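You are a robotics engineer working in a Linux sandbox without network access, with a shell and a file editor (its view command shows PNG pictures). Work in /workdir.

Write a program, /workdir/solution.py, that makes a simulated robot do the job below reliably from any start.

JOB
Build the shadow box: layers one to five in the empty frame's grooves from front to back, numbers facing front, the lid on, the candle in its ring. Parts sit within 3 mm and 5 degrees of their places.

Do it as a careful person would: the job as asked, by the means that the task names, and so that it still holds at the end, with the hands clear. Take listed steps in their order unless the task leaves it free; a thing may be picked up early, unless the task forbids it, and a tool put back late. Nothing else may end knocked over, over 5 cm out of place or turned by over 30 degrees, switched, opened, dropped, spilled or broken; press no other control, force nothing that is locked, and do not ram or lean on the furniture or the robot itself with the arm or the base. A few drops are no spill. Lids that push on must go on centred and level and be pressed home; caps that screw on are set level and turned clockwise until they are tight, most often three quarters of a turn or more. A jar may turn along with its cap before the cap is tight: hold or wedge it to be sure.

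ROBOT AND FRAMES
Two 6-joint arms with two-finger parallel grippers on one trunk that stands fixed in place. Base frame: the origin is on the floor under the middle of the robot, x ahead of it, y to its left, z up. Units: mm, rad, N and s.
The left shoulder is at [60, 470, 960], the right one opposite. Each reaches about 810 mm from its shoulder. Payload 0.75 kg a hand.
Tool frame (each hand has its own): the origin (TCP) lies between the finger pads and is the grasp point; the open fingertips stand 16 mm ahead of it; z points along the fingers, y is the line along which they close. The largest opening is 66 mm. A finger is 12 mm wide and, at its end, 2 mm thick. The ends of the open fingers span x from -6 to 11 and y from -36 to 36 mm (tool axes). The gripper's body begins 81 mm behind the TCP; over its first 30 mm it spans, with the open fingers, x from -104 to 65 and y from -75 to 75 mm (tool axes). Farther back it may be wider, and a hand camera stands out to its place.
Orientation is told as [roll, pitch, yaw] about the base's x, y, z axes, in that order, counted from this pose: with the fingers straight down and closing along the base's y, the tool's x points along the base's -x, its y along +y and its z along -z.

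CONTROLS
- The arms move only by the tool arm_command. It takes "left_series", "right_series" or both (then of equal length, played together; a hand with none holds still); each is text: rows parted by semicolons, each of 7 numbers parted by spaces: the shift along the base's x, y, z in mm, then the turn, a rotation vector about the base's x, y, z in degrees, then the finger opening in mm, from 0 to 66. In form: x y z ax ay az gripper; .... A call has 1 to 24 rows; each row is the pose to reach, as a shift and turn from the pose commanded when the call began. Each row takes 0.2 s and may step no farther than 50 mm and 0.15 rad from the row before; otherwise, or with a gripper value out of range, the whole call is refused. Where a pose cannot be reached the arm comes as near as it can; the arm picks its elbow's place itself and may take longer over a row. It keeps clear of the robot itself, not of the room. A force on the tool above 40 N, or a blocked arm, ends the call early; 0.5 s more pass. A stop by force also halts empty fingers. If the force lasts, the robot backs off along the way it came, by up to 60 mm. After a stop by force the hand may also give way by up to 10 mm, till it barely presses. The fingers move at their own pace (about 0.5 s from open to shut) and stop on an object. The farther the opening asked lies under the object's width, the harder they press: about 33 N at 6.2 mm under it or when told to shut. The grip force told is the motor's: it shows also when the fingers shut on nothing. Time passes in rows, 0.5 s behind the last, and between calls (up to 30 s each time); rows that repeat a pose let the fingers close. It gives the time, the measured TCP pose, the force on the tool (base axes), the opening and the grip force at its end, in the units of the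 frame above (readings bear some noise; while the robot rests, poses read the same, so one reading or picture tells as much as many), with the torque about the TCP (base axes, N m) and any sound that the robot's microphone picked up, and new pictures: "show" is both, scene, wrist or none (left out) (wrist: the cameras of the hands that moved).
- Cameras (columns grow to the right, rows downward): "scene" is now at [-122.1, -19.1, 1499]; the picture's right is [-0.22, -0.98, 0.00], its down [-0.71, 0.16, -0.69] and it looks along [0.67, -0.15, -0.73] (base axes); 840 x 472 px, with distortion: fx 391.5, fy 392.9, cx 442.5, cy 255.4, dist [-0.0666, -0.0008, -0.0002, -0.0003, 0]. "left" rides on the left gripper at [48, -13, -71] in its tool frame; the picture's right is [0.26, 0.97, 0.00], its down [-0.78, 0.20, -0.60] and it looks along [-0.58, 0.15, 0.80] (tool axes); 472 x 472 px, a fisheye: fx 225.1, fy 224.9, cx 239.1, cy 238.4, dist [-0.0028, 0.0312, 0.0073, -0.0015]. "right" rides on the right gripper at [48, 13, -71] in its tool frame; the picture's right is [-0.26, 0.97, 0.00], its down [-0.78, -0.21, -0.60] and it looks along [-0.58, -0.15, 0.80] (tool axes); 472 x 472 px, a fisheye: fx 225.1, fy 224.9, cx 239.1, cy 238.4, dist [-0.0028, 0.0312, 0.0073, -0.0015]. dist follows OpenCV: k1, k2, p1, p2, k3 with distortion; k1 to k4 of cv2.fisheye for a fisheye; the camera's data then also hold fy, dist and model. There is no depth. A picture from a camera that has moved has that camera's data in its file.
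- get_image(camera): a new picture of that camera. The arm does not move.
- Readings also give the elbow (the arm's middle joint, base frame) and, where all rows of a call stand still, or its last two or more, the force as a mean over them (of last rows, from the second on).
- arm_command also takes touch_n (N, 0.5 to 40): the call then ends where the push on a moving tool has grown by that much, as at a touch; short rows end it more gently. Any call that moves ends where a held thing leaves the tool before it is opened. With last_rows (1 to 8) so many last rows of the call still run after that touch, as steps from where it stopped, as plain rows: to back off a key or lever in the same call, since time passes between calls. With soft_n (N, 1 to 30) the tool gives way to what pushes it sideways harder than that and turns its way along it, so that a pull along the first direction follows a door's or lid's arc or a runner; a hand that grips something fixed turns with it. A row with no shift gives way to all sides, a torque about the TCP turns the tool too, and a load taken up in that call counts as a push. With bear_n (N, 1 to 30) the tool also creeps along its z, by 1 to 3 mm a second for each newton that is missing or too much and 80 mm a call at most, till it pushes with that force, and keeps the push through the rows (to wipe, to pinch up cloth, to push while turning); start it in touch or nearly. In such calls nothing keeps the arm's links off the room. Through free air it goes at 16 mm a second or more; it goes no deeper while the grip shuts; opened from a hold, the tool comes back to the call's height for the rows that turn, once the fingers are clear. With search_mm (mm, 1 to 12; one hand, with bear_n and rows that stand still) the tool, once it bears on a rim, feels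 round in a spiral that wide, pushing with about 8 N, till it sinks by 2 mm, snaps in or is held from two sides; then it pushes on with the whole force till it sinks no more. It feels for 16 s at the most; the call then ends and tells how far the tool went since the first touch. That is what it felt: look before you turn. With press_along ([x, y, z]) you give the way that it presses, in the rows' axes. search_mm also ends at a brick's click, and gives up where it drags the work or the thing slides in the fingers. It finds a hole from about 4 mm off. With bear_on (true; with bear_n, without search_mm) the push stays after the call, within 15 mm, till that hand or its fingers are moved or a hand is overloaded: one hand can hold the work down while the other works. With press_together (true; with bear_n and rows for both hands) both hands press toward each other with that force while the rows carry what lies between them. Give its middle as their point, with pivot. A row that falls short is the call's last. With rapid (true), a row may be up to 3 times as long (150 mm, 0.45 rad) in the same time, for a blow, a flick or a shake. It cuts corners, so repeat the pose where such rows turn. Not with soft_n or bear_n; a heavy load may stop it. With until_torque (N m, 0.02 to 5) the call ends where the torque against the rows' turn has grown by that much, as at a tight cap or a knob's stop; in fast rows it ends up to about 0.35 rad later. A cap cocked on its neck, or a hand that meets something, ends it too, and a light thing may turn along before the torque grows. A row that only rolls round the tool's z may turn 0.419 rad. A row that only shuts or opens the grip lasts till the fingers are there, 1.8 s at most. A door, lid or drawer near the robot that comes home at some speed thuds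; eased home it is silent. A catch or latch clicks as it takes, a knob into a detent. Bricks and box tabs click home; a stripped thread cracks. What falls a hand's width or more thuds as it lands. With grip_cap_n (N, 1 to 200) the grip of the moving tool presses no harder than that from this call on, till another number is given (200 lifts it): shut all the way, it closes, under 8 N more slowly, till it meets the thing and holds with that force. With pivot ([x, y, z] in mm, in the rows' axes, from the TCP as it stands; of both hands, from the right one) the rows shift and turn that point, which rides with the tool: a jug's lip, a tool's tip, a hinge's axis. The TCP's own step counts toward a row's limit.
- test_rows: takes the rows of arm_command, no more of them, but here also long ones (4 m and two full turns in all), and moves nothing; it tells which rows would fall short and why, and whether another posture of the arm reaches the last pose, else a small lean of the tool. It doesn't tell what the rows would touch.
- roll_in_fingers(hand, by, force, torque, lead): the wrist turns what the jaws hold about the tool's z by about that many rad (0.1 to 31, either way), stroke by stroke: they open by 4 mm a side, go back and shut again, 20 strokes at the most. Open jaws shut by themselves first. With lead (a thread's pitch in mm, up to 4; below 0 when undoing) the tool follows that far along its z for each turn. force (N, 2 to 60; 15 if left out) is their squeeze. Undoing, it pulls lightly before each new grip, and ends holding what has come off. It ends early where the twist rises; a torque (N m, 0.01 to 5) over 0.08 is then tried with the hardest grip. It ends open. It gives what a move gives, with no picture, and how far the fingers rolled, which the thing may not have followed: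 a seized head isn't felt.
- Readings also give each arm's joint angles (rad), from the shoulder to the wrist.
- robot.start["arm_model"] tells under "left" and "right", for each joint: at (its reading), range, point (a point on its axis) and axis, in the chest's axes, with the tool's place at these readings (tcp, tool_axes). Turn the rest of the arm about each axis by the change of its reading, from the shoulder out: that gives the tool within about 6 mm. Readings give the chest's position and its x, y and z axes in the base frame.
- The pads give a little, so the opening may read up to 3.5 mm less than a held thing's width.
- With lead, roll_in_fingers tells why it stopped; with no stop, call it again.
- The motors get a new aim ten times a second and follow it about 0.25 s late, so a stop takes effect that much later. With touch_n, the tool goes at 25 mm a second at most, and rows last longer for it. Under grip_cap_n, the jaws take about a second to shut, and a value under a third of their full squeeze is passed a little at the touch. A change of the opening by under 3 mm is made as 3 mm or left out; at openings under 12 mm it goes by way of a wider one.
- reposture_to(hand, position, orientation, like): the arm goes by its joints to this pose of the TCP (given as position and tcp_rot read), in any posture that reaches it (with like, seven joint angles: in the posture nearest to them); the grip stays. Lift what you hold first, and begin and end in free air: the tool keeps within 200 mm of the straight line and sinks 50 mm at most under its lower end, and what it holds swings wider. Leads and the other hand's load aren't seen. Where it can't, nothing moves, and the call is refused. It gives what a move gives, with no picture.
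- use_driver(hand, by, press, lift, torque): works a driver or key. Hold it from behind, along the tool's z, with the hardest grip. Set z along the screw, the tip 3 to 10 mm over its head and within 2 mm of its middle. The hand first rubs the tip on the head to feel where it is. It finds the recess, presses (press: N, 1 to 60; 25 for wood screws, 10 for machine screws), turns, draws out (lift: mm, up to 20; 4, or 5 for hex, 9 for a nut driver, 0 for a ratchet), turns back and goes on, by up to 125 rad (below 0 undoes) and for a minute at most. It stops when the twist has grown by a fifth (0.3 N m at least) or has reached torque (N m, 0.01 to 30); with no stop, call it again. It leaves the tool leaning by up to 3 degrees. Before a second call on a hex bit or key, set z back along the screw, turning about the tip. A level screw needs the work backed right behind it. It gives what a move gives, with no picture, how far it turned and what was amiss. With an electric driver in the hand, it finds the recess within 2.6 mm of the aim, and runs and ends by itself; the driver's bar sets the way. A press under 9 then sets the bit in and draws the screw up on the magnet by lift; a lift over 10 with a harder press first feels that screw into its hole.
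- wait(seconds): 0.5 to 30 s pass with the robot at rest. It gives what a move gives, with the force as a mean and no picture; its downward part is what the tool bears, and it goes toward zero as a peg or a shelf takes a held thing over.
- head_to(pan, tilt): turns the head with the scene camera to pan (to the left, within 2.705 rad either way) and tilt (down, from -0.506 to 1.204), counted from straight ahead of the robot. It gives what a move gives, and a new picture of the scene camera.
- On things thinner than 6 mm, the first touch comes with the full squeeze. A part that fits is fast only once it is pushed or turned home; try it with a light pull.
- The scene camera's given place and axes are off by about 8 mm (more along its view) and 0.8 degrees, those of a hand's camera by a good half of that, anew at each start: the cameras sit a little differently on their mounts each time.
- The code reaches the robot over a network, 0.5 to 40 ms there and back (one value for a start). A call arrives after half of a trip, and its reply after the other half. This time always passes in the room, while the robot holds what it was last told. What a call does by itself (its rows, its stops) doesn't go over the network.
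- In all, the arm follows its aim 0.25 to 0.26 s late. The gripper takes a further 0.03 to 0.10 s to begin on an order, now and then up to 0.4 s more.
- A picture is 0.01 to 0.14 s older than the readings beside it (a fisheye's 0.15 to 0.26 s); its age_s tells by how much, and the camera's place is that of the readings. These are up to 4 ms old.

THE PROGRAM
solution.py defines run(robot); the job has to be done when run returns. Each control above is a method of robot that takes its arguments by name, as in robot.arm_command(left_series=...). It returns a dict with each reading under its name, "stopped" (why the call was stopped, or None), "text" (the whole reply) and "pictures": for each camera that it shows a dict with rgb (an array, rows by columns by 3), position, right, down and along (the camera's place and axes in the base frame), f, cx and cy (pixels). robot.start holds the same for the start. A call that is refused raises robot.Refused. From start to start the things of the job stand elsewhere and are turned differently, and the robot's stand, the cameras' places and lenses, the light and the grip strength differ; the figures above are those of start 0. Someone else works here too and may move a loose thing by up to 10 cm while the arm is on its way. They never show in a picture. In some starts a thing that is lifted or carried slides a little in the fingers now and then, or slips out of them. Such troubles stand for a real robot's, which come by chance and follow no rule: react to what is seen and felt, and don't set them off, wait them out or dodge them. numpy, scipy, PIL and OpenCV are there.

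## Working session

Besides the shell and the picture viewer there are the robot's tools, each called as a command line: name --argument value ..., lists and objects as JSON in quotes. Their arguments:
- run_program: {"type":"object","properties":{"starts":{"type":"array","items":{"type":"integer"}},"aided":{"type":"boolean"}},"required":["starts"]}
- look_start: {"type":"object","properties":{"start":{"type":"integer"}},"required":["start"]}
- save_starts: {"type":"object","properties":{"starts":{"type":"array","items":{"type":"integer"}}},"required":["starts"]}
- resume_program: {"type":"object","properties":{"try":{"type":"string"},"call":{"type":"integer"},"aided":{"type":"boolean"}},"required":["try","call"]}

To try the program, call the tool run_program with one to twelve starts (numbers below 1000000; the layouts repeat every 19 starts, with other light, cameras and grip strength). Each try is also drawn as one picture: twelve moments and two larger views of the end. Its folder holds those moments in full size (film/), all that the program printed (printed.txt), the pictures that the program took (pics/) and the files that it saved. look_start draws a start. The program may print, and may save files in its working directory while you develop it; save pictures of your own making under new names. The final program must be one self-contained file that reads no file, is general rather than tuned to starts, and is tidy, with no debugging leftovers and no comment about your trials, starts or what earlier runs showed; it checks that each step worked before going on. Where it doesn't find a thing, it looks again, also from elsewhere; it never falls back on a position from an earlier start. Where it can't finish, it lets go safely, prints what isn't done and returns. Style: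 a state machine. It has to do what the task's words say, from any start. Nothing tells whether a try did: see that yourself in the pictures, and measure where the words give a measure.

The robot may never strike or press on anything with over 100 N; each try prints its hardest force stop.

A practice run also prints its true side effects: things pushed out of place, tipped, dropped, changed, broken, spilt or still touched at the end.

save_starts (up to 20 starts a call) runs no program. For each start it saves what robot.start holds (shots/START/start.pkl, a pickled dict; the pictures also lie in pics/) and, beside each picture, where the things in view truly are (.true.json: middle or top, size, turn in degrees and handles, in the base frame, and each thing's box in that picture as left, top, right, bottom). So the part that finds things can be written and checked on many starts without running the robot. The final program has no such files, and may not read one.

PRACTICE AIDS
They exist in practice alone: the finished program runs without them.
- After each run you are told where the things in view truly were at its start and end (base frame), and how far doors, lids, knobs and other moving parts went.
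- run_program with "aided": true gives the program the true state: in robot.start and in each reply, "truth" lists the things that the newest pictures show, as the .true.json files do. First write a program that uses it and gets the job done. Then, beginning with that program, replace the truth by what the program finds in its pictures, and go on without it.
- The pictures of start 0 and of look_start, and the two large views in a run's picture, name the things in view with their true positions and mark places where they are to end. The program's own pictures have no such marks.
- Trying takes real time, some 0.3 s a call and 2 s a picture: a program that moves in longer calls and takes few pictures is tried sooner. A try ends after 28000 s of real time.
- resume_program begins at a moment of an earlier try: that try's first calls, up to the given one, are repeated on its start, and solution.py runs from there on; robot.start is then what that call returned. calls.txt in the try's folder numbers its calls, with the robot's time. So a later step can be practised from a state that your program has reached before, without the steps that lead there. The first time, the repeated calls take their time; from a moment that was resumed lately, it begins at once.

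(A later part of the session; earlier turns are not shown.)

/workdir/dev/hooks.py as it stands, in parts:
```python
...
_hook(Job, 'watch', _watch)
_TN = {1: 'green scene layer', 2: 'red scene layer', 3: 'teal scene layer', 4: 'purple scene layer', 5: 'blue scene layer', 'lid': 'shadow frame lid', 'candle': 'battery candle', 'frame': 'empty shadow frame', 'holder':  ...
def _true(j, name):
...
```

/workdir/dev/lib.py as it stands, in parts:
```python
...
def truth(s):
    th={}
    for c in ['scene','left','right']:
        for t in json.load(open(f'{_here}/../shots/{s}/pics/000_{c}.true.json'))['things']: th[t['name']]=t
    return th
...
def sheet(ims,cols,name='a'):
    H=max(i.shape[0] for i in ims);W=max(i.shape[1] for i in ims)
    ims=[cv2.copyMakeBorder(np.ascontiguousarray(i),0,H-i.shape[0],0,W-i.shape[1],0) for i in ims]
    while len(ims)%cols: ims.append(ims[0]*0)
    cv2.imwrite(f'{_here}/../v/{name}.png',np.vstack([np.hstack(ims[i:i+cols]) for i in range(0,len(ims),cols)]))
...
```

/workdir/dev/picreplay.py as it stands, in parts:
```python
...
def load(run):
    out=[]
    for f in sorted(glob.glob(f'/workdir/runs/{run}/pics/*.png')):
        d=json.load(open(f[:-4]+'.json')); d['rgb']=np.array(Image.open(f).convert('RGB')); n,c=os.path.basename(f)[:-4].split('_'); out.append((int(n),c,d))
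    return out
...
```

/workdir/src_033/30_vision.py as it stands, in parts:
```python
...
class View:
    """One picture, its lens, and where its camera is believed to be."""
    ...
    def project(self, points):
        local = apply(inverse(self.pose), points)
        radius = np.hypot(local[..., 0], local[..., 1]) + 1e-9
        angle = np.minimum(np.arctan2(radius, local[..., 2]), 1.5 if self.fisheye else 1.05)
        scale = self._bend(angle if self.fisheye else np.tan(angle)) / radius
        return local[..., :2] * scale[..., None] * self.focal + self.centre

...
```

```bash
cd /workdir && wc -l src/*.py && cat src/*job*.py 2>/dev/null | head -700
```

```text
  161 src/10_geometry.py
   96 src/20_shapes.py
  403 src/30_vision.py
  213 src/40_arm.py
  195 src/50_bench.py
  262 src/60_plan.py
  449 src/70_job.py
 1779 total


# ---------------------------------------------------------------- the job

FIRST_LOOK, LATER_LOOK = np.array([0.035] * 3 + [11.0] * 3), np.array([0.014] * 3 + [4.0] * 3)
HEAD_LOOK = np.array([0.012] * 3 + [6.0] * 3)
HEAD_POSES = ((0.0, 0.95), (0.35, 1.05), (-0.35, 0.85))
SEARCH_SPOTS = ((330, 380, 1030), (330, 120, 1030), (470, 250, 1030))  # for the left hand; mirrored for the right
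TAB_SPOTS = {"holder": [(x, y, 109) for x in (-44, 44) for y in SLOT_PLACES],
             "frame": [(x, 34, z) for x in (-54, 54) for z in (RIM, 205)]}
TROUBLES_PER_PART = 8
# Where a part may wait for its turn, counted from just over its seat, in the frame's axes.
STAGING = ((0, 0, 0), (0, 25, 0), (0, 0, 90))
# Where a part is aimed at each try, along the frame's x and y, counted in its play.
DITHER = ((0, 0), (0, 0), (1.5, 1), (-1.5, -1), (1.5, -1), (-1.5, 1))


class Job:
    """The state machine.  Each state is a method that returns the next one."""

    def __init__(self, robot):
        self.robot, self.bench = robot, Bench()
        self.arms = {hand: Arm(robot, hand) for hand in HANDS}
        self.todo, self.tries, self.inspected = list(PARTS), 0, False
        self.plan = self.hold = self.origin = None

    def run(self):
        state = self.begin
        while state:
            try:
                state = state()
            except (Trouble, self.robot.Refused) as trouble:
                print(f"Trouble with {title(self.part.name) if self.todo else 'the way back'}: {trouble}")
                for arm in self.arms.values():
                    arm.mishaps.append(arm.tool)
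                state = self.back_off if self.troubles <= TROUBLES_PER_PART else self.give_up

    # ---- shorthands

    @property
    def part(self):
        return self.todo[0]

    @property
    def body(self):
        return self.bench.things[self.part.name]

    @property
    def worker(self):
        return self.arms[self.plan.hand]

    @property
    def watcher(self):
        return self.other(self.worker)

    @property
    def troubles(self):
        return len(self.arms["left"].mishaps)

    @property
    def pass_mark(self):
        """How well a thing has to fit a picture; less is asked where poor light keeps causing trouble."""
        return GOOD_FIT - 0.02 * self.troubles

    def other(self, arm):
        return next(one for one in self.arms.values() if one is not arm)

    def seat(self, height=0.0):
        """Where the part is aimed, at a height over its place."""
        dither = pose([*np.multiply(DITHER[self.tries], self.part.play), height])
        return self.bench.things[self.plan.base].pose @ dither @ self.plan.seat

    def miss(self, height):
        """How far the held part's feet are from where they are aimed at a height, in the axes of its base."""
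        offsets = apply(self.worker.tool @ self.hold, self.part.feet) - apply(self.seat(height), self.part.feet)
        return offsets @ self.bench.things[self.plan.base].pose[:3, :3]

    def height(self):
        return self.miss(0)[:, 2].mean()

    def lined_up(self, height, play):
        return np.all(np.abs(self.miss(height)) < (*play, 4.0))

    def down_to(self, height):
        return np.all(self.miss(height)[:, 2] < 3.5) and np.all(np.abs(self.miss(height)[:, :2]) < 4.5)

    # ---- moving

    def load_of(self, arm):
        """The body that an arm holds, if any, at its present place."""
        if self.hold is None or arm is not self.worker:
            return []
        self.body.pose = arm.tool @ self.hold
        return [self.body]

    def room_for(self, arm):
        """A function that tells how far an arm and its load are from all else at a tool pose, up to 25 mm."""
        load = self.load_of(arm)
        obstacles = self.bench.bodies(but=load) + OFF_LIMITS + self.other(arm).bodies()
        return lambda tool: clearance(limbs(arm.hand, tool, max(arm.width, arm.opening))
                                      + [Body(one.shape, tool @ self.hold) for one in load], obstacles, 25)

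    def free_depth(self):
        """The height down to which the hand has room to let go, with the part as it now sits in the fingers."""
        others = self.bench.bodies(but=[self.body])
        for height in np.arange(self.plan.release, self.part.engaged, 2):
            bodies = limbs(self.plan.hand, self.seat(height) @ inverse(self.hold), self.part.thickness + 10)
            if crowding(clearance(bodies, others)) < np.inf:
                return height
        return self.part.engaged

    def travel(self, arm, *goals):
        """Takes an arm to the first of the goals that it has a free way to."""
        for goal in goals:
            path = Maze(arm.hand, arm.tool, goal, self.room_for(arm)).way()
            if path:
                arm.move(path, 20 if self.load_of(arm) else 30)
                self.load_of(arm)
                return
        raise Trouble(f"the {arm.hand} arm has no free way")

    def aim(self, height, run_up, play):
        """Brings the held part to a height over its seat."""
        self.worker.home_in(self.seat(height) @ inverse(self.hold), run_up, self.room_for(self.worker),
                            lambda: self.lined_up(height, play))

    def close_in(self, height, play):
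        """Brings the open fingers to a height over their grip on the part, and looks whether they are there."""
        arm = self.worker

        def goal():
            return lifted(self.body.pose @ self.plan.grip, height)

        def is_there(slack=1.0):
            return np.all(np.abs((arm.tool - goal())[:3, 3]) < slack * play)

        for _ in range(4):
            arm.home_in(goal(), self.part.over + RUN_IN - height, self.room_for(arm), is_there)
            self.locate(arm, self.part.name)
            if is_there(1.4):
                return
        raise Trouble("the hand does not get to it")

    def park(self, arm):
        if np.linalg.norm(arm.tool[:3, 3] - PARKED[arm.hand][:3, 3]) > 60:
            self.travel(arm, PARKED[arm.hand])
        if not self.load_of(arm) and arm.opening < 66:
            arm.grip(66.0)

    def park_both(self):
        for arm in sorted(self.arms.values(), key=lambda one: self.plan is not None and one is self.worker):
            self.park(arm)

    def go_and_look(self, arm, points, dislike, hiding, busy=()):
        obstacles = self.bench.bodies() + OFF_LIMITS + self.other(arm).bodies() + list(busy)
        sample = View(self.robot.start["pictures"][arm.hand])
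        self.travel(arm, *lookouts(arm, sample, points, dislike, hiding, obstacles)[:4])

    def lower(self, depth, force):
        """Lowers the held part in short steps till it is at a height over its seat, or is held up."""
        arm, heights = self.worker, [self.height()]
        while heights[-1] > depth + 1.5 and arm.push < force and (len(heights) < 5 or heights[-5] > heights[-1] + 3.5):
            if heights[-1] > self.part.mouth:
                arm.move([lifted(arm.tool, -9)], 4)
            else:
                arm.move([self.seat(max(heights[-1] - 9, depth - 2.5)) @ inverse(self.hold)], 5, 0.8)
            heights.append(self.height())

    # ---- seeing

    def overviews(self):
        """Pictures of the bench, from the head and then from the free hands, each with its arm and its likely error."""
        for pan, tilt in HEAD_POSES:
            yield View(self.robot.head_to(pan=pan, tilt=tilt)["pictures"]["scene"]), None, HEAD_LOOK
        for arm in self.arms.values():
            for x, y, z in () if self.load_of(arm) else SEARCH_SPOTS:
                self.travel(arm, pose([x, y * SIDE[arm.hand], z], TOOL_DOWN))
                yield arm.look(), arm, FIRST_LOOK
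            self.park(arm)

    def locate(self, arm, name):
        """Finds from a hand's camera where that hand truly is, and where a thing and its neighbours stand."""
        bench, view = self.bench, arm.look()
        root = bench.members(name)[0]
        near = [one for one in bench.standing()
                if one == "mat" or np.linalg.norm(bench.things[one].middle - bench.things[root].middle) < 260]
        for spread in (LATER_LOOK, FIRST_LOOK, 1.6 * FIRST_LOOK)[not arm.located:]:
            fit, qualities = bench.register(view, arm.bodies(), self.other(arm).bodies(), spread, near)
            if qualities.get(root, 0) > self.pass_mark:
                arm.learn(view.pose @ inverse(arm.mount))
                bench.platform.pose = pose((arm.tool - arm.reading)[:3, 3] * [1, 1, 0])
                return view
            fit.undo()
        raise Trouble(f"{title(root)} is not where it was")

    def look_into(self, name):
        """A close picture of the layers' tabs in the holder or the frame, and the bodies of the arm that took it."""
        place = self.bench.things[name].pose
        arm = self.arms["left" if place[1, 3] > 0 else "right"]
        self.park(self.other(arm))
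        self.go_and_look(arm, apply(place, TAB_SPOTS[name]),
                         lambda away: 4 * (away @ place[:3, 0]) ** 2 + (away[:, 0] > 0), [])
        return self.locate(arm, name), arm.bodies()

    def watch(self):
        """Finds from both hand cameras where the frame is, the held part over it, and the part in the fingers."""
        worker, watcher, part, body = self.worker, self.watcher, self.part, self.body
        body.pose = worker.tool @ part.snug(self.hold)
        own, side, group = worker.look(), watcher.look(), self.bench.group("frame")
        holding, looking, frame = worker.bodies(), watcher.bodies(), group[:1]
        scene = self.bench.bodies() + holding + looking
        sights = [(side, frame), (own, frame), (side, [body])] + [(own, [body])] * (not part.flat)

        def attempt(widely):
            pushing = Freedom(group, pose(frame[0].middle), (0.0002, 0.0002, 0.02, 3.0, 3.0, 0.05))
            watching = Freedom([side] + looking, side.pose, LATER_LOOK / 4)
            carrying = Freedom([own, body] + holding, own.pose, LATER_LOOK)
            sliding = Freedom([body], worker.tool @ part.between_pads(self.hold),
                              (0.004, 0.05, 0.004 if part.flat else 0.03, 2.0, 0.3, 2.0))
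            fit = Fit(scene, sights, [pushing, watching, sliding, carrying])
            if widely:
                Fit(scene, sights[:1], [pushing, watching]).search(200).refine((3,))
                Fit(scene, sights[3:] or sights[2:], [sliding]).search(200)
                Fit(scene, sights[1:3], [carrying]).search()
                Fit(scene, sights[2:], [sliding]).search(200)
            return fit.refine((3, 2, 1.5, 1.5))

        fit = best_of(attempt, (False, True))
        if min(fit.quality_of([0, 1]), fit.quality_of(range(2, len(sights)))) < self.pass_mark:
            fit.undo()
            raise Trouble("it or the frame is not where it should be")
        worker.learn(own.pose @ inverse(worker.mount))
        self.hold = inverse(worker.tool) @ body.pose

    def sits(self):
        """Tells from the hand cameras whether the part that has been let go is in its place."""
        arms = [self.watcher] + [self.worker] * (not self.part.flat)
        sights, body = [(self.locate(arm, "frame"), [self.body]) for arm in arms], self.body
        scene, place = self.bench.bodies() + self.watcher.bodies() + self.worker.bodies(), body.middle
        seated = Fit(scene, sights, [Freedom([body], pose(place), SEATED)])
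        if seated.refine().undo().weakest_of(range(len(arms))) > GOOD_FIT:
            return True
        astray = Fit(scene, sights, [Freedom([body], pose(place), (0.03, 0.03, 0.01, 3, 3, 10))]).search().refine()
        if astray.quality > 0.75 and astray.evidence > 60:
            return np.linalg.norm(body.middle - place) < 3
        astray.undo()
        if self.part.flat and self.plan.release < 30:
            return True  # a layer let go this deep in its groove cannot wedge, and may show too little of itself
        self.lose_sight()
        return False

    def lose_sight(self):
        """Notes that the part has to be looked for anew."""
        if self.part.flat:
            self.bench.support[self.part.name] = "unknown"
        else:
            self.bench.forget(self.part.name)

    # ---- states

    def begin(self):
        for arm in self.arms.values():
            self.park(arm)
            arm.calibrate()
        return self.survey

    def survey(self):
        if not self.todo:
            return None
        missing = [name for name in STANDING if name not in self.bench.support]
        for view, viewer, spread in self.overviews():
            hiding = [body for arm in self.arms.values() if arm is not viewer for body in arm.bodies()]
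            missing = self.bench.update(view, viewer.bodies() if viewer else [], hiding, spread, missing)
            if not missing:
                break
        else:
            raise Trouble(f"{title(missing[0])} is not to be seen")
        self.park_both()
        if self.hold is not None:
            return self.carry
        if self.bench.support.get(self.part.name) == "unknown":
            return self.seek_layer
        return self.choose if self.inspected else self.inspect_holder

    def inspect_holder(self):
        self.bench.face_layers(*self.look_into("holder"))
        self.inspected = True
        return self.choose

    def seek_layer(self):
        for name in TAB_SPOTS:
            if self.bench.find_layer(self.part.name, name, *self.look_into(name)):
                home = self.bench.things["frame"].pose @ self.part.seat
                return self.tick_off if np.linalg.norm((self.body.pose - home)[:3, 3]) < 3 else self.choose
        raise Trouble("it stands neither in the holder nor in the frame")

    def choose(self):
        part = self.part
        self.plan = plan_for(part, self.body.pose, "frame", part.seat, self.bench, self.arms)
        if self.plan is None and not part.flat:
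            self.plan = relay_for(part, self.bench, self.arms)
        if self.plan is None:
            raise Trouble("no grip reaches both places")
        self.body.pose = self.body.pose @ self.plan.turn
        self.park(self.watcher)
        return self.reach

    def reach(self):
        arm = self.worker
        self.travel(arm, arm.raised(self.body.pose @ self.plan.grip, 75, LIFT_SLANT))
        arm.calibrate()
        self.locate(arm, self.part.name)
        arm.opening = self.part.opening + 35 * self.part.flat * max(0.0, lean_of(self.body.pose) - 0.1)
        return self.grasp

    def grasp(self):
        arm, part = self.worker, self.part
        self.close_in(part.over, np.array([2.5, 2.5, 5.0]))
        self.close_in(0, np.array([1.5, 1.5, 2.0]))
        arm.grip(0.0)
        if arm.empty:
            arm.grip(part.opening)
            self.lose_sight()
            raise Trouble("the fingers shut on nothing")
        self.hold, self.origin = part.snug(inverse(arm.tool) @ self.body.pose), self.body.pose
        self.bench.support[part.name] = "hand"
        return self.lift

    def lift(self):
        self.worker.rise(self.part.lift_from(self.origin), LIFT_SLANT)
        return self.carry

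    def carry(self):
        arm, axes, self.tries = self.worker, self.bench.things["frame"].pose[:3, :3], 0
        goals = [pose(axes @ shift) @ self.seat(self.part.clear + 20) @ inverse(self.hold) for shift in STAGING]
        room = self.room_for(arm)
        costs = [rank + arm.strain(goal) - min(room(goal), 20) / 3 for rank, goal in enumerate(goals)]
        self.travel(arm, *(goals[rank] for rank in np.argsort(costs) if costs[rank] < np.inf or rank == 0))
        return self.post_watcher if self.plan.base == "frame" else self.set_aside

    def set_aside(self):
        self.aim(15, self.part.clear, (3, 3))
        self.lower(0, 5)
        return self.release

    def post_watcher(self):
        part, frame, low = self.part, self.bench.things["frame"].pose, self.seat(self.part.mouth + 5)
        points = np.vstack([apply(low, part.feet), apply(low, (self.body.shape.low + self.body.shape.high) / 2),
                            apply(frame, part.marks)])
        hiding = limbs(self.plan.hand, low @ inverse(self.hold), part.thickness) + self.bench.bodies(but=[self.body])
        busy = [body for height in (self.plan.release, part.mouth, part.clear)
                for body in limbs(self.plan.hand, self.seat(height) @ inverse(self.hold), part.opening)]
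        self.go_and_look(self.watcher, points, lambda away: part.dislike(away @ frame[:3, :3]), hiding, busy)
        self.locate(self.watcher, "frame")
        self.watch()
        return self.align

    def align(self):
        part, hover = self.part, self.part.mouth + 5
        self.aim(part.clear, 20, (2.5, 2.5))
        for _ in range(10):
            self.watch()
            if self.lined_up(hover, np.multiply(part.play, 1.4)):
                return self.insert
            self.aim(hover, part.clear + 15 - hover, part.play)
        raise Trouble("it cannot be lined up")

    def insert(self):
        part, force = self.part, 7 + self.part.firmness * self.tries
        self.lower(part.engaged, force)
        self.watch()
        if self.down_to(part.engaged):
            depth = self.free_depth()
            self.lower(depth, force)
            if self.down_to(max(depth, *part.releases)):
                return self.release
        if self.tries + 1 == len(DITHER):
            raise Trouble("it does not go in")
        self.tries += 1
        self.worker.rise(part.clear + 10 - self.height())
        return self.align

    def release(self):
        self.plan.release = self.height()
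        self.worker.grip(self.part.thickness + 10.0)
        self.hold, self.tries = None, 0
        self.body.pose, self.bench.support[self.part.name] = self.seat(), self.plan.base
        self.worker.rise(60)
        return self.check

    def check(self):
        if self.plan.base != "frame":
            del self.bench.support[self.part.name]
            return self.withdraw
        if not self.sits():
            raise Trouble("it does not sit in its place")
        return self.tick_off

    def tick_off(self):
        del self.todo[0]
        for arm in self.arms.values():
            arm.mishaps.clear()
        return self.withdraw

    def withdraw(self):
        self.park_both()
        return self.survey

    def back_off(self):
        """Draws the hands straight up out of the work and parks them, to look at the bench anew."""
        if self.hold is not None and self.worker.empty:
            if np.abs(self.miss(0)).max() < 70:
                return self.release
            self.worker.grip(self.part.thickness + 10.0)
            self.hold, self.body.pose = None, self.origin
            self.lose_sight()
        for arm in self.arms.values():
            for _ in range(6):
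                load, higher = self.load_of(arm), lifted(arm.tool, 25)
                gap = clearance(gripper(arm.tool, arm.width) + load, self.bench.bodies(but=load))
                if gap < 15 and arm.strain(higher) < np.inf:
                    arm.move([higher], 10)
        self.park_both()
        self.bench.upset = True
        return self.begin

    def give_up(self):
        """Sets a held part down where it came from, clears the hands and tells what is left."""
        troubles = Trouble, self.robot.Refused
        if self.hold is not None:
            arm, self.tries = self.worker, 0
            self.plan = replace(self.plan, base="mat", seat=inverse(self.bench.things["mat"].pose) @ self.origin)
            with suppress(*troubles):
                self.back_off()
                self.carry()
                self.aim(20, self.part.clear, (2, 2))
            with suppress(*troubles):
                for _ in range(60):
                    if arm.push < 5:
                        arm.move([lifted(arm.tool, -8)], 5)
            self.hold = None
            arm.grip(self.part.thickness + 10.0)
        with suppress(*troubles):
            self.back_off()
        print("Not done:", ", ".join(title(part.name) for part in self.todo) or "parking the hands")


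def run(robot):
    Job(robot).run()
```

```bash
cd /workdir/dev && ls ../shots | tr '\n' ' '; echo; cat > chk033.py <<'EOF'
from lib import *
from PIL import Image
S=[501,504,505,506,507,508,509,510,511,512,513,514]
ims=[]
for s in S:
    fs=sorted(glob.glob(f'/workdir/runs/033_start{s}/pics/*_scene.png')); f=fs[6]
    d=json.load(open(f[:-4]+'.json')); d['rgb']=np.array(Image.open(f).convert('RGB')); v=View(d)
    t=truth(s%19); c=np.array(t['empty shadow frame']['centre'],float); h=np.array(t['slotted layer holder']['centre'],float)
    p=v.project(np.array([c,h])); m=p.mean(0).astype(int)
    im=cv2.copyMakeBorder(d['rgb'][...,::-1],150,150,150,150,0)[m[1]+150-75:m[1]+150+65,m[0]+150-115:m[0]+150+115]
    im=cv2.resize(im,None,fx=2.6,fy=2.6,interpolation=cv2.INTER_CUBIC); cv2.putText(im,str(s),(5,20),0,.7,(0,255,255),2); ims.append(im)
sheet(ims,3)
EOF
python chk033.py
```

```text
0 1 10 11 12 13 14 15 16 17 18 2 3 4 5 6 7 8 9 
```

View /workdir/v/a.png

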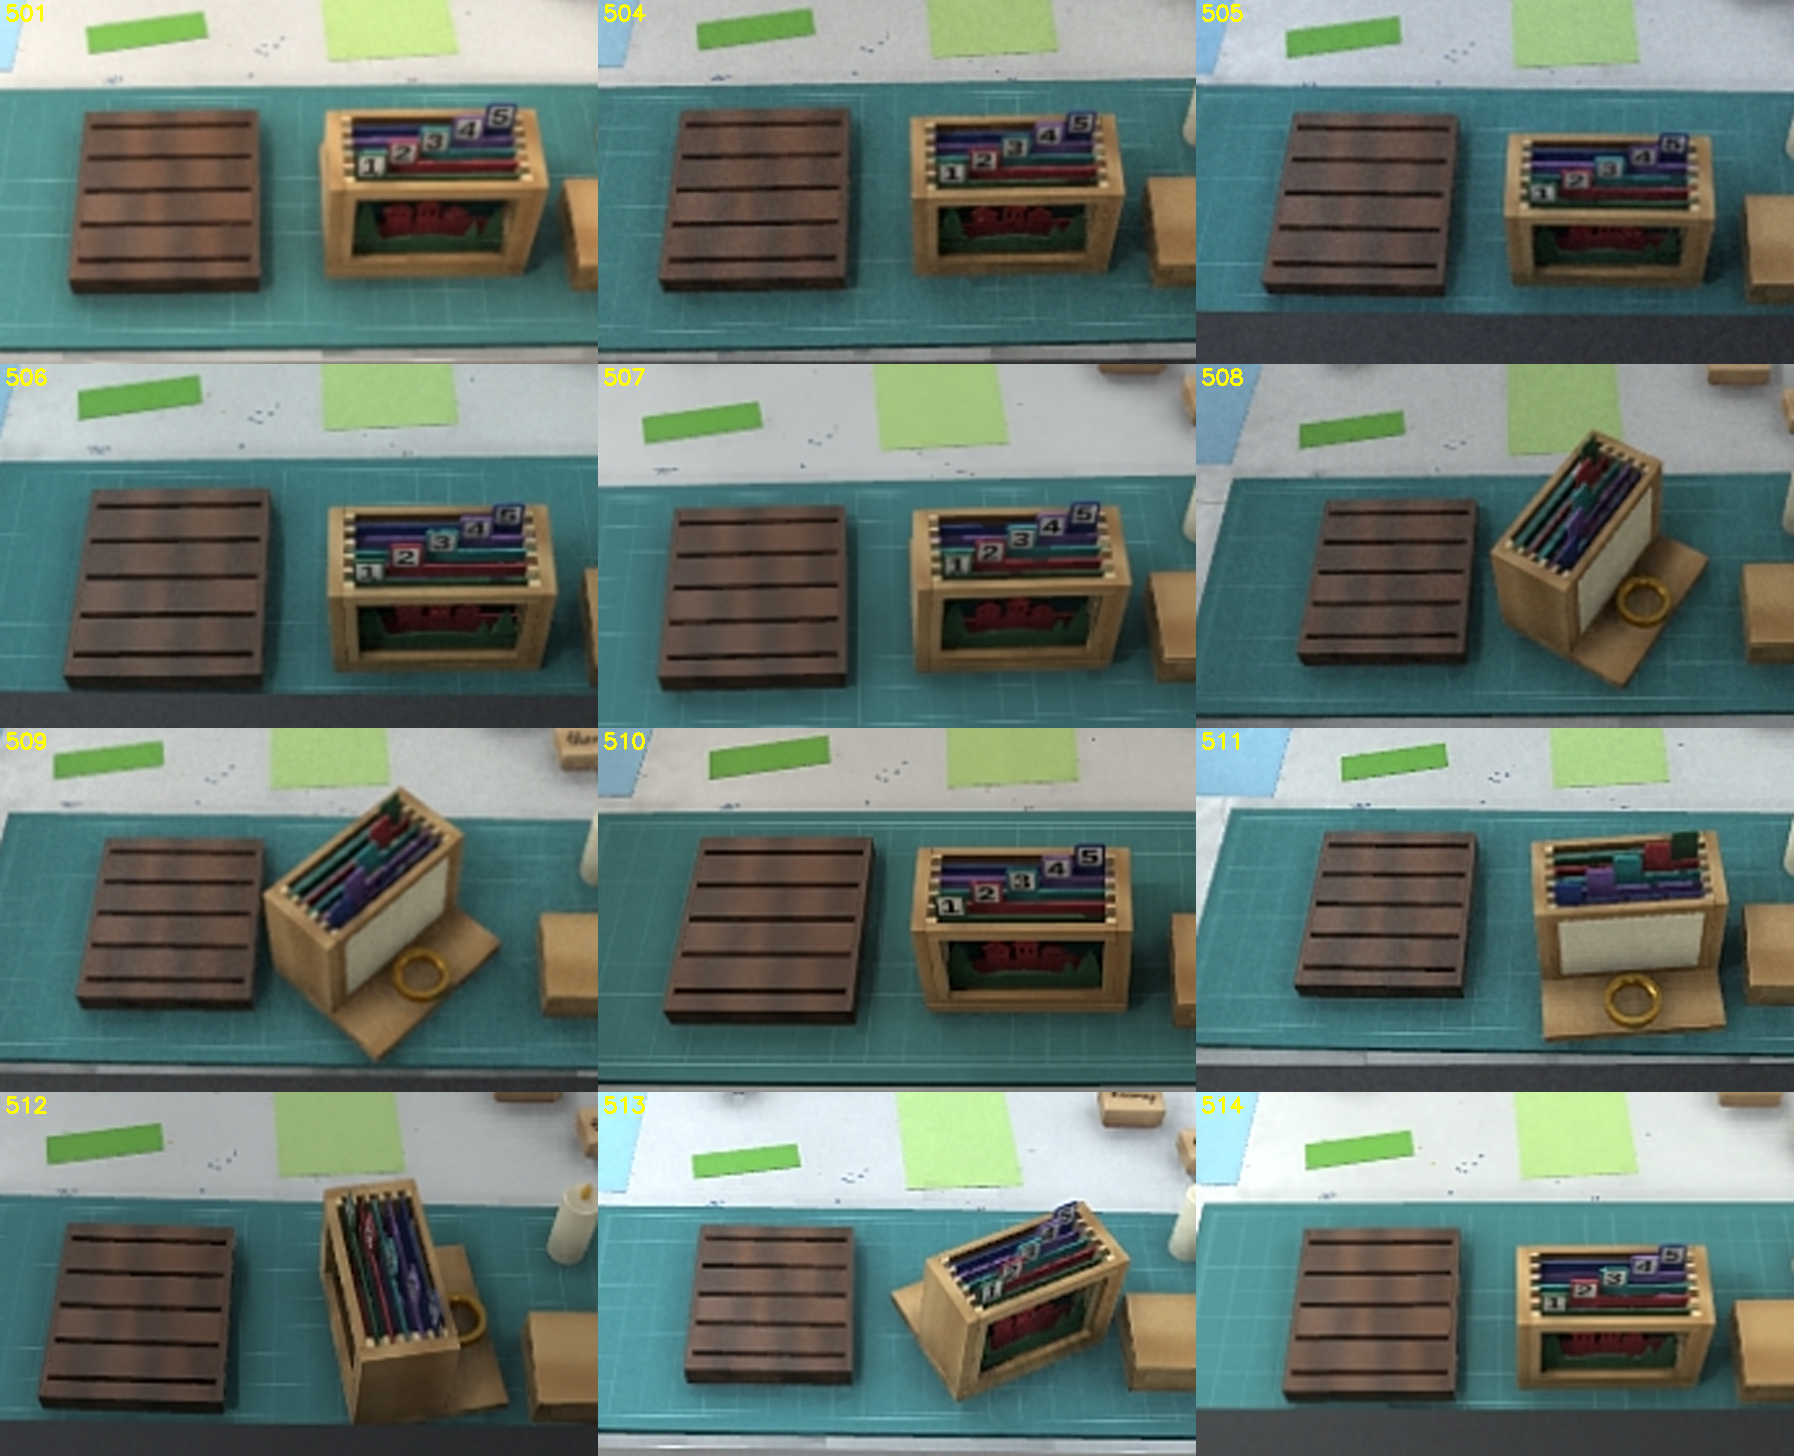

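```bash
cd /workdir/dev && for i in $(seq 55); do pgrep -f picreplay.py >/dev/null || break; sleep 10; done; for s in 501 504 505 506 507 508 509 510 511 512 513 514; do echo "== $s $(wc -l < /tmp/rp_$s.txt)"; tail -2 /tmp/rp_$s.txt | cut -c1-200; done; sed -n 1,96p ../src/20_shapes.py; sed -n 1,90p ../src/60_plan.py
```

```text
== 501 0
== 504 0
== 505 0
== 506 0
== 507 0
== 508 0
== 509 0
== 510 0
== 511 0
== 512 0
== 513 0
== 514 0


# ---------------------------------------------------------------- the things

MAT_TOP = 749.0
WOOD, RIB, GROOVE, PAPER = (160, 127, 84), (205, 178, 125), (108, 88, 58), (215, 205, 170)
WALNUT, KNOB, BRASS, WAX = (68, 52, 45), (98, 70, 60), (175, 135, 45), (205, 198, 168)
FLAME, TEAL, WHITE, BLACK = (205, 150, 60), (60, 112, 111), (215, 215, 215), (2, 2, 2)
LAYER_COLOURS = {1: (42, 85, 58), 2: (125, 36, 44), 3: (42, 135, 132), 4: (98, 76, 138), 5: (31, 49, 100)}
GREY, ANY_LAYER = (55, 55, 58), (60, 60, 90)
SCENERY_HEIGHTS = {1: 30, 2: 40, 3: 45, 4: 60, 5: 85}

# The frame's axes: x to the right as seen from the front, y from its front face to the back, z up from the mat.
BASE, FLOOR, RIM = 10.3, 12.0, 106.0
LID_SEAT = pose([0, 33, 99])
CANDLE_SEAT = pose([0, 92, FLOOR])
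SLOT_FLOOR, SLOT_DEPTH, SLOT_PLACES = 8.0, 13.0, (-60, -30, 0, 30, 60)


def groove(number):
    return pose([0, 4 + 10 * number, FLOOR])


def tab_place(number):
    return 22.0 * (number - 3)


def both_sides(xs, ys, zs, colour):
    return [box([side * x for x in xs], ys, zs, colour) for side in (1, -1)]


def frame_solids():
    solids = [box((-70, 70), (0, 115), (0, BASE), WOOD), box((-54, 54), (63, 65.9), (21, 96), PAPER)]
    solids += both_sides((60, 70), (0, 66), (0, RIM), WOOD) + both_sides((54, 60), (6, 60), (0, 99), GROOVE)
    for ys in ((0, 6), (60, 66)):
        solids += [box((-61, 61), ys, zs, WOOD) for zs in ((0, 21.2), (95.4, RIM))]
        solids += both_sides((53.5, 61), ys, (0, 100), WOOD)
    for rib in range(6):
        solids += both_sides((54, 60), (max(6, 7.6 + 10 * rib - 2 * (rib == 0)), min(60, 10.4 + 10 * rib)),
                             (RIM - 0.3, RIM), RIB)
    angles = np.arange(17) * np.pi / 8
    for pair in zip(angles, angles[1:]):
        corners = [(r * np.cos(a), r * np.sin(a), z) for r in (16.7, 22) for a in pair for z in (-6.7, 9.3)]
        solids.append(Solid(apply(CANDLE_SEAT, corners), BRASS))
    return solids


def lid_solids(y=0.0, z=0.0):
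    return [box((-74, 74), (y - 37, y + 37), (z, z + 33.5), WOOD), column((0, y), [(9.5, z + 30), (9.5, z + 53)], KNOB)]


def layer_shape(number):
    """A layer stands on its origin, with x to the right as seen from its numbered side."""
    x, colour = tab_place(number), LAYER_COLOURS[number]
    return Shape([box((-59, 59), (-1, 1), (0, 10), colour), box((-59, 59), (-1, 1), (78, 90), colour),
                  *both_sides((54, 59), (-1, 1), (0, 90), colour),
                  box((-58, 58), (-0.99, 0.99), (5, SCENERY_HEIGHTS[number]), colour, traced=False),
                  box((x - 10, x + 10), (-1, 1), (89, 113), colour), box((x - 8, x + 8), (-1.1, 0), (91, 111), WHITE)])


FRAME = Shape(frame_solids())
LID = Shape(lid_solids())
SAMPLE = Shape([box((-70, 70), (0, 66), (0, RIM), WOOD), box((-70, 70), (0, 115), (0, BASE), WOOD),
                *lid_solids(33, 99)])
CANDLE = Shape([column((0, 0), [(15, 0), (15, 68.5)], WAX), column((0, 0), [(2, 68), (3.5, 76), (0.5, 88)], FLAME)])
HOLDER = Shape([box((-66, 66), (-75, 75), (0, 21), WALNUT)])
FULL_HOLDER = Shape(HOLDER.solids + [box((-59, 59), (y - 3, y + 3), (20, 98), ANY_LAYER) for y in SLOT_PLACES])
LAYERS = {number: layer_shape(number) for number in LAYER_COLOURS}
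MAT = Shape([box((-390, 390), (-117.5, 117.5), (-9, 0), TEAL)])
PLATFORM = Shape([box((-400, 186), (-620, 620), (800, 835), GREY, traced=False)])


def finger_shape(side, whole):
    """One finger with y counted from its pad: whole and roomy, or only its tip, to be looked for in pictures."""
    if whole:
        profile = (18, -15), (25, -22), (28, -32), (24, -75), (-28, -75), (-26, -40), (-14, -15)
        pieces = [[(x, y, 17) for x in (-3, 9) for y in (0, 2)]
                  + [(x, y, -16) for x in (-14, 18.5) for y in (2.5, 17)],
                  [(x, y, z) for x, z in profile for y in (2.5, 18 if z > -20 else 30)]]
    else:
        pieces = [[(x, y, 16) for x in (-2.05, 7.86) for y in (0.07, 1.5)]
                  + [(14.9, 2.2, -8), (-10.2, 2.2, -8), (12.7, 11.9, -8), (-10.2, 11.9, -8)]]
    shape = Shape([Solid([(x, side * y, z) for x, y, z in piece], BLACK, not whole) for piece in pieces])
    shape.edges = shape.edges[shape.edges[:, :2, 2].max(1, initial=0) > 0]
    return shape


FINGERS = {side: finger_shape(side, True) for side in (1, -1)}
FINGER_TIPS = {side: finger_shape(side, False) for side in (1, -1)}
HAND = Shape([box((-104, 66), (-75, 75), (-135, -81), BLACK, False), box((28, 70), (-35, 35), (-81, -64), BLACK, False),
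              box((-45, 45), (-50, 50), (-245, -135), BLACK, False)])
FOREARM_SHAPE = Shape([box((-40, 300), (-45, 45), (-45, 45), BLACK, False)])


def gripper(tool, width):
    return [Body(HAND, tool)] + [Body(FINGERS[side], tool @ pose([0, side * width / 2, 0])) for side in (1, -1)]


# ---------------------------------------------------------------- planning

PARKED = {hand: pose([270, 500 * SIDE[hand], 1040], TOOL_DOWN) for hand in HANDS}
RUN_IN = 22.0  # how far the fingers come straight down before they are just above a part
LIFT_SLANT = 0.15  # how far a part may go sideways for each mm that it is lifted from where it stood
OFF_LIMITS = [Body(Shape([box(*sides, GREY, False)]), pose()) for sides in (
    ((180, 900), (-900, 900), (700, 775)),  # the bench and the flat things on it
    ((760, 900), (-900, 900), (700, 1300)),  # the tools at its back
    ((-300, -150), (-90, 90), (830, 1600)))]  # the head's post


def pinch(yaw, tilt, pad=(2.9, 0, 8)):
    """The tool pose that has a point between its pads at the origin; tilt leans it to the camera's side (degrees)."""
    return pose(turn=yaw * DEG * UP) @ pose(turn=[0, -tilt * DEG, 0]) @ pose(turn=TOOL_DOWN) @ inverse(pose(pad))


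@dataclass(eq=False)
class Part:
    """How a part may be held and how it goes home.  Heights count from where it rests."""

    name: object
    seat: np.ndarray  # its place, in the frame's axes
    spot: tuple  # where it is gripped
    pinches: list  # the tool poses that may grip it, counted from the spot
    symmetry: int  # how many turns about its upright look alike
    thickness: float  # at the spot
    opening: float  # of the fingers that reach for it
    over: float  # the height where the fingertips are just above it
    lift: float  # the height that frees it from where it stands
    mouth: float  # the height where it meets the frame
    engaged: float  # the height where it is looked at again, to see that it has gone in
    clear: float  # the height where it may swing over the frame
    releases: list  # the heights at which it may be let go
    firmness: float  # how much harder it is pressed at each new try, N
    feet: list  # the points on it that have to be aimed
    play: tuple  # how well, along the frame's x and y
    marks: list  # the points on the frame that have to be seen meanwhile
    dislike: object  # a cost for each direction to watch from, in the frame's axes

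    @property
    def flat(self):
        return self.name in LAYERS

    @property
    def turns(self):
        return [pose(turn=2 * np.pi * step / self.symmetry * UP) for step in range(self.symmetry)]

    def lift_from(self, place):
        """How far it has to be lifted from a place, which may be high up already."""
        return self.lift - max(0.0, place[2, 3] - MAT_TOP - SLOT_FLOOR - SLOT_DEPTH)

    def between_pads(self, hold):
        """The spot where it is held, with z up the part and y along the jaws, in the tool's axes."""
        up = unit(hold[:3, 2] * [1, 0, 1])
        return pose(apply(hold, self.spot) * [1, 0, 1], np.stack([np.cross([0, 1, 0], up), [0, 1, 0], up], 1))

    def snug(self, hold):
        """A pose in the tool's axes, set true between the pads as the jaws do it."""
        pads = self.between_pads(hold)
        spin = yaw_of(inverse(pads) @ hold)
        return pads @ pose(turn=(np.pi * round(spin / np.pi) if self.flat else spin) * UP) @ inverse(pose(self.spot))


RIM_CORNERS = [(x, y, RIM) for x in (-70, 70) for y in (0, 66)]
PARTS = [
    Part(number, groove(number), spot=(tab_place(number), 0, 103),
         pinches=[pinch(yaw, tilt) for yaw in (0, 180) for tilt in range(-45, 61, 5)],
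         symmetry=1, thickness=2, opening=15, over=28, lift=125, mouth=RIM - FLOOR, engaged=60, clear=118,
         releases=[5, 9, 13, 17, 21, 25], firmness=0,
         feet=[(-59, 0, 0), (59, 0, 0)], play=(0.4, 1.2), marks=RIM_CORNERS,
         dislike=lambda away: 4 * away[:, 0] ** 2 + 1.5 * away[:, 2] ** 2)
    for number in LAYERS
] + [
    Part("lid", LID_SEAT, spot=(0, 0, 45),
         pinches=[pinch(yaw, tilt) for yaw in range(0, 180, 15) for tilt in range(-30, 41, 10)],
         symmetry=2, thickness=19, opening=44, over=26, lift=60, mouth=7, engaged=0, clear=36,
         releases=[0], firmness=4,
         feet=[(x, y, 0) for x in (-74, 74) for y in (-37, 37)], play=(0.7, 0.7), marks=RIM_CORNERS,
         dislike=lambda away: 3 * (np.abs(away[:, 0]) - np.abs(away[:, 1])) ** 2 + 8 * (away[:, 2] - 0.53) ** 2),
    Part("candle", CANDLE_SEAT, spot=(0, 0, 58),
         pinches=[pinch(0, tilt, (x, 0, 3 if abs(tilt) < 40 else 8)) for tilt in range(-65, 66, 5) for x in (-1, 3)]
         + [pinch(0, 5, (-3, 0, 3))],  # the most upright one that keeps the fingers off the lid
         symmetry=24, thickness=30, opening=56, over=30, lift=100, mouth=9.3, engaged=3, clear=34,
         releases=[3], firmness=2,
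         feet=[(0, 0, 0)], play=(0.7, 0.7), marks=[(x, 92 + y, 21) for x in (-16, 16) for y in (-16, 16)],
         dislike=lambda away: 3 * np.minimum(away[:, 1], 0) ** 2 + 1.5 * away[:, 2] ** 2),
]
```

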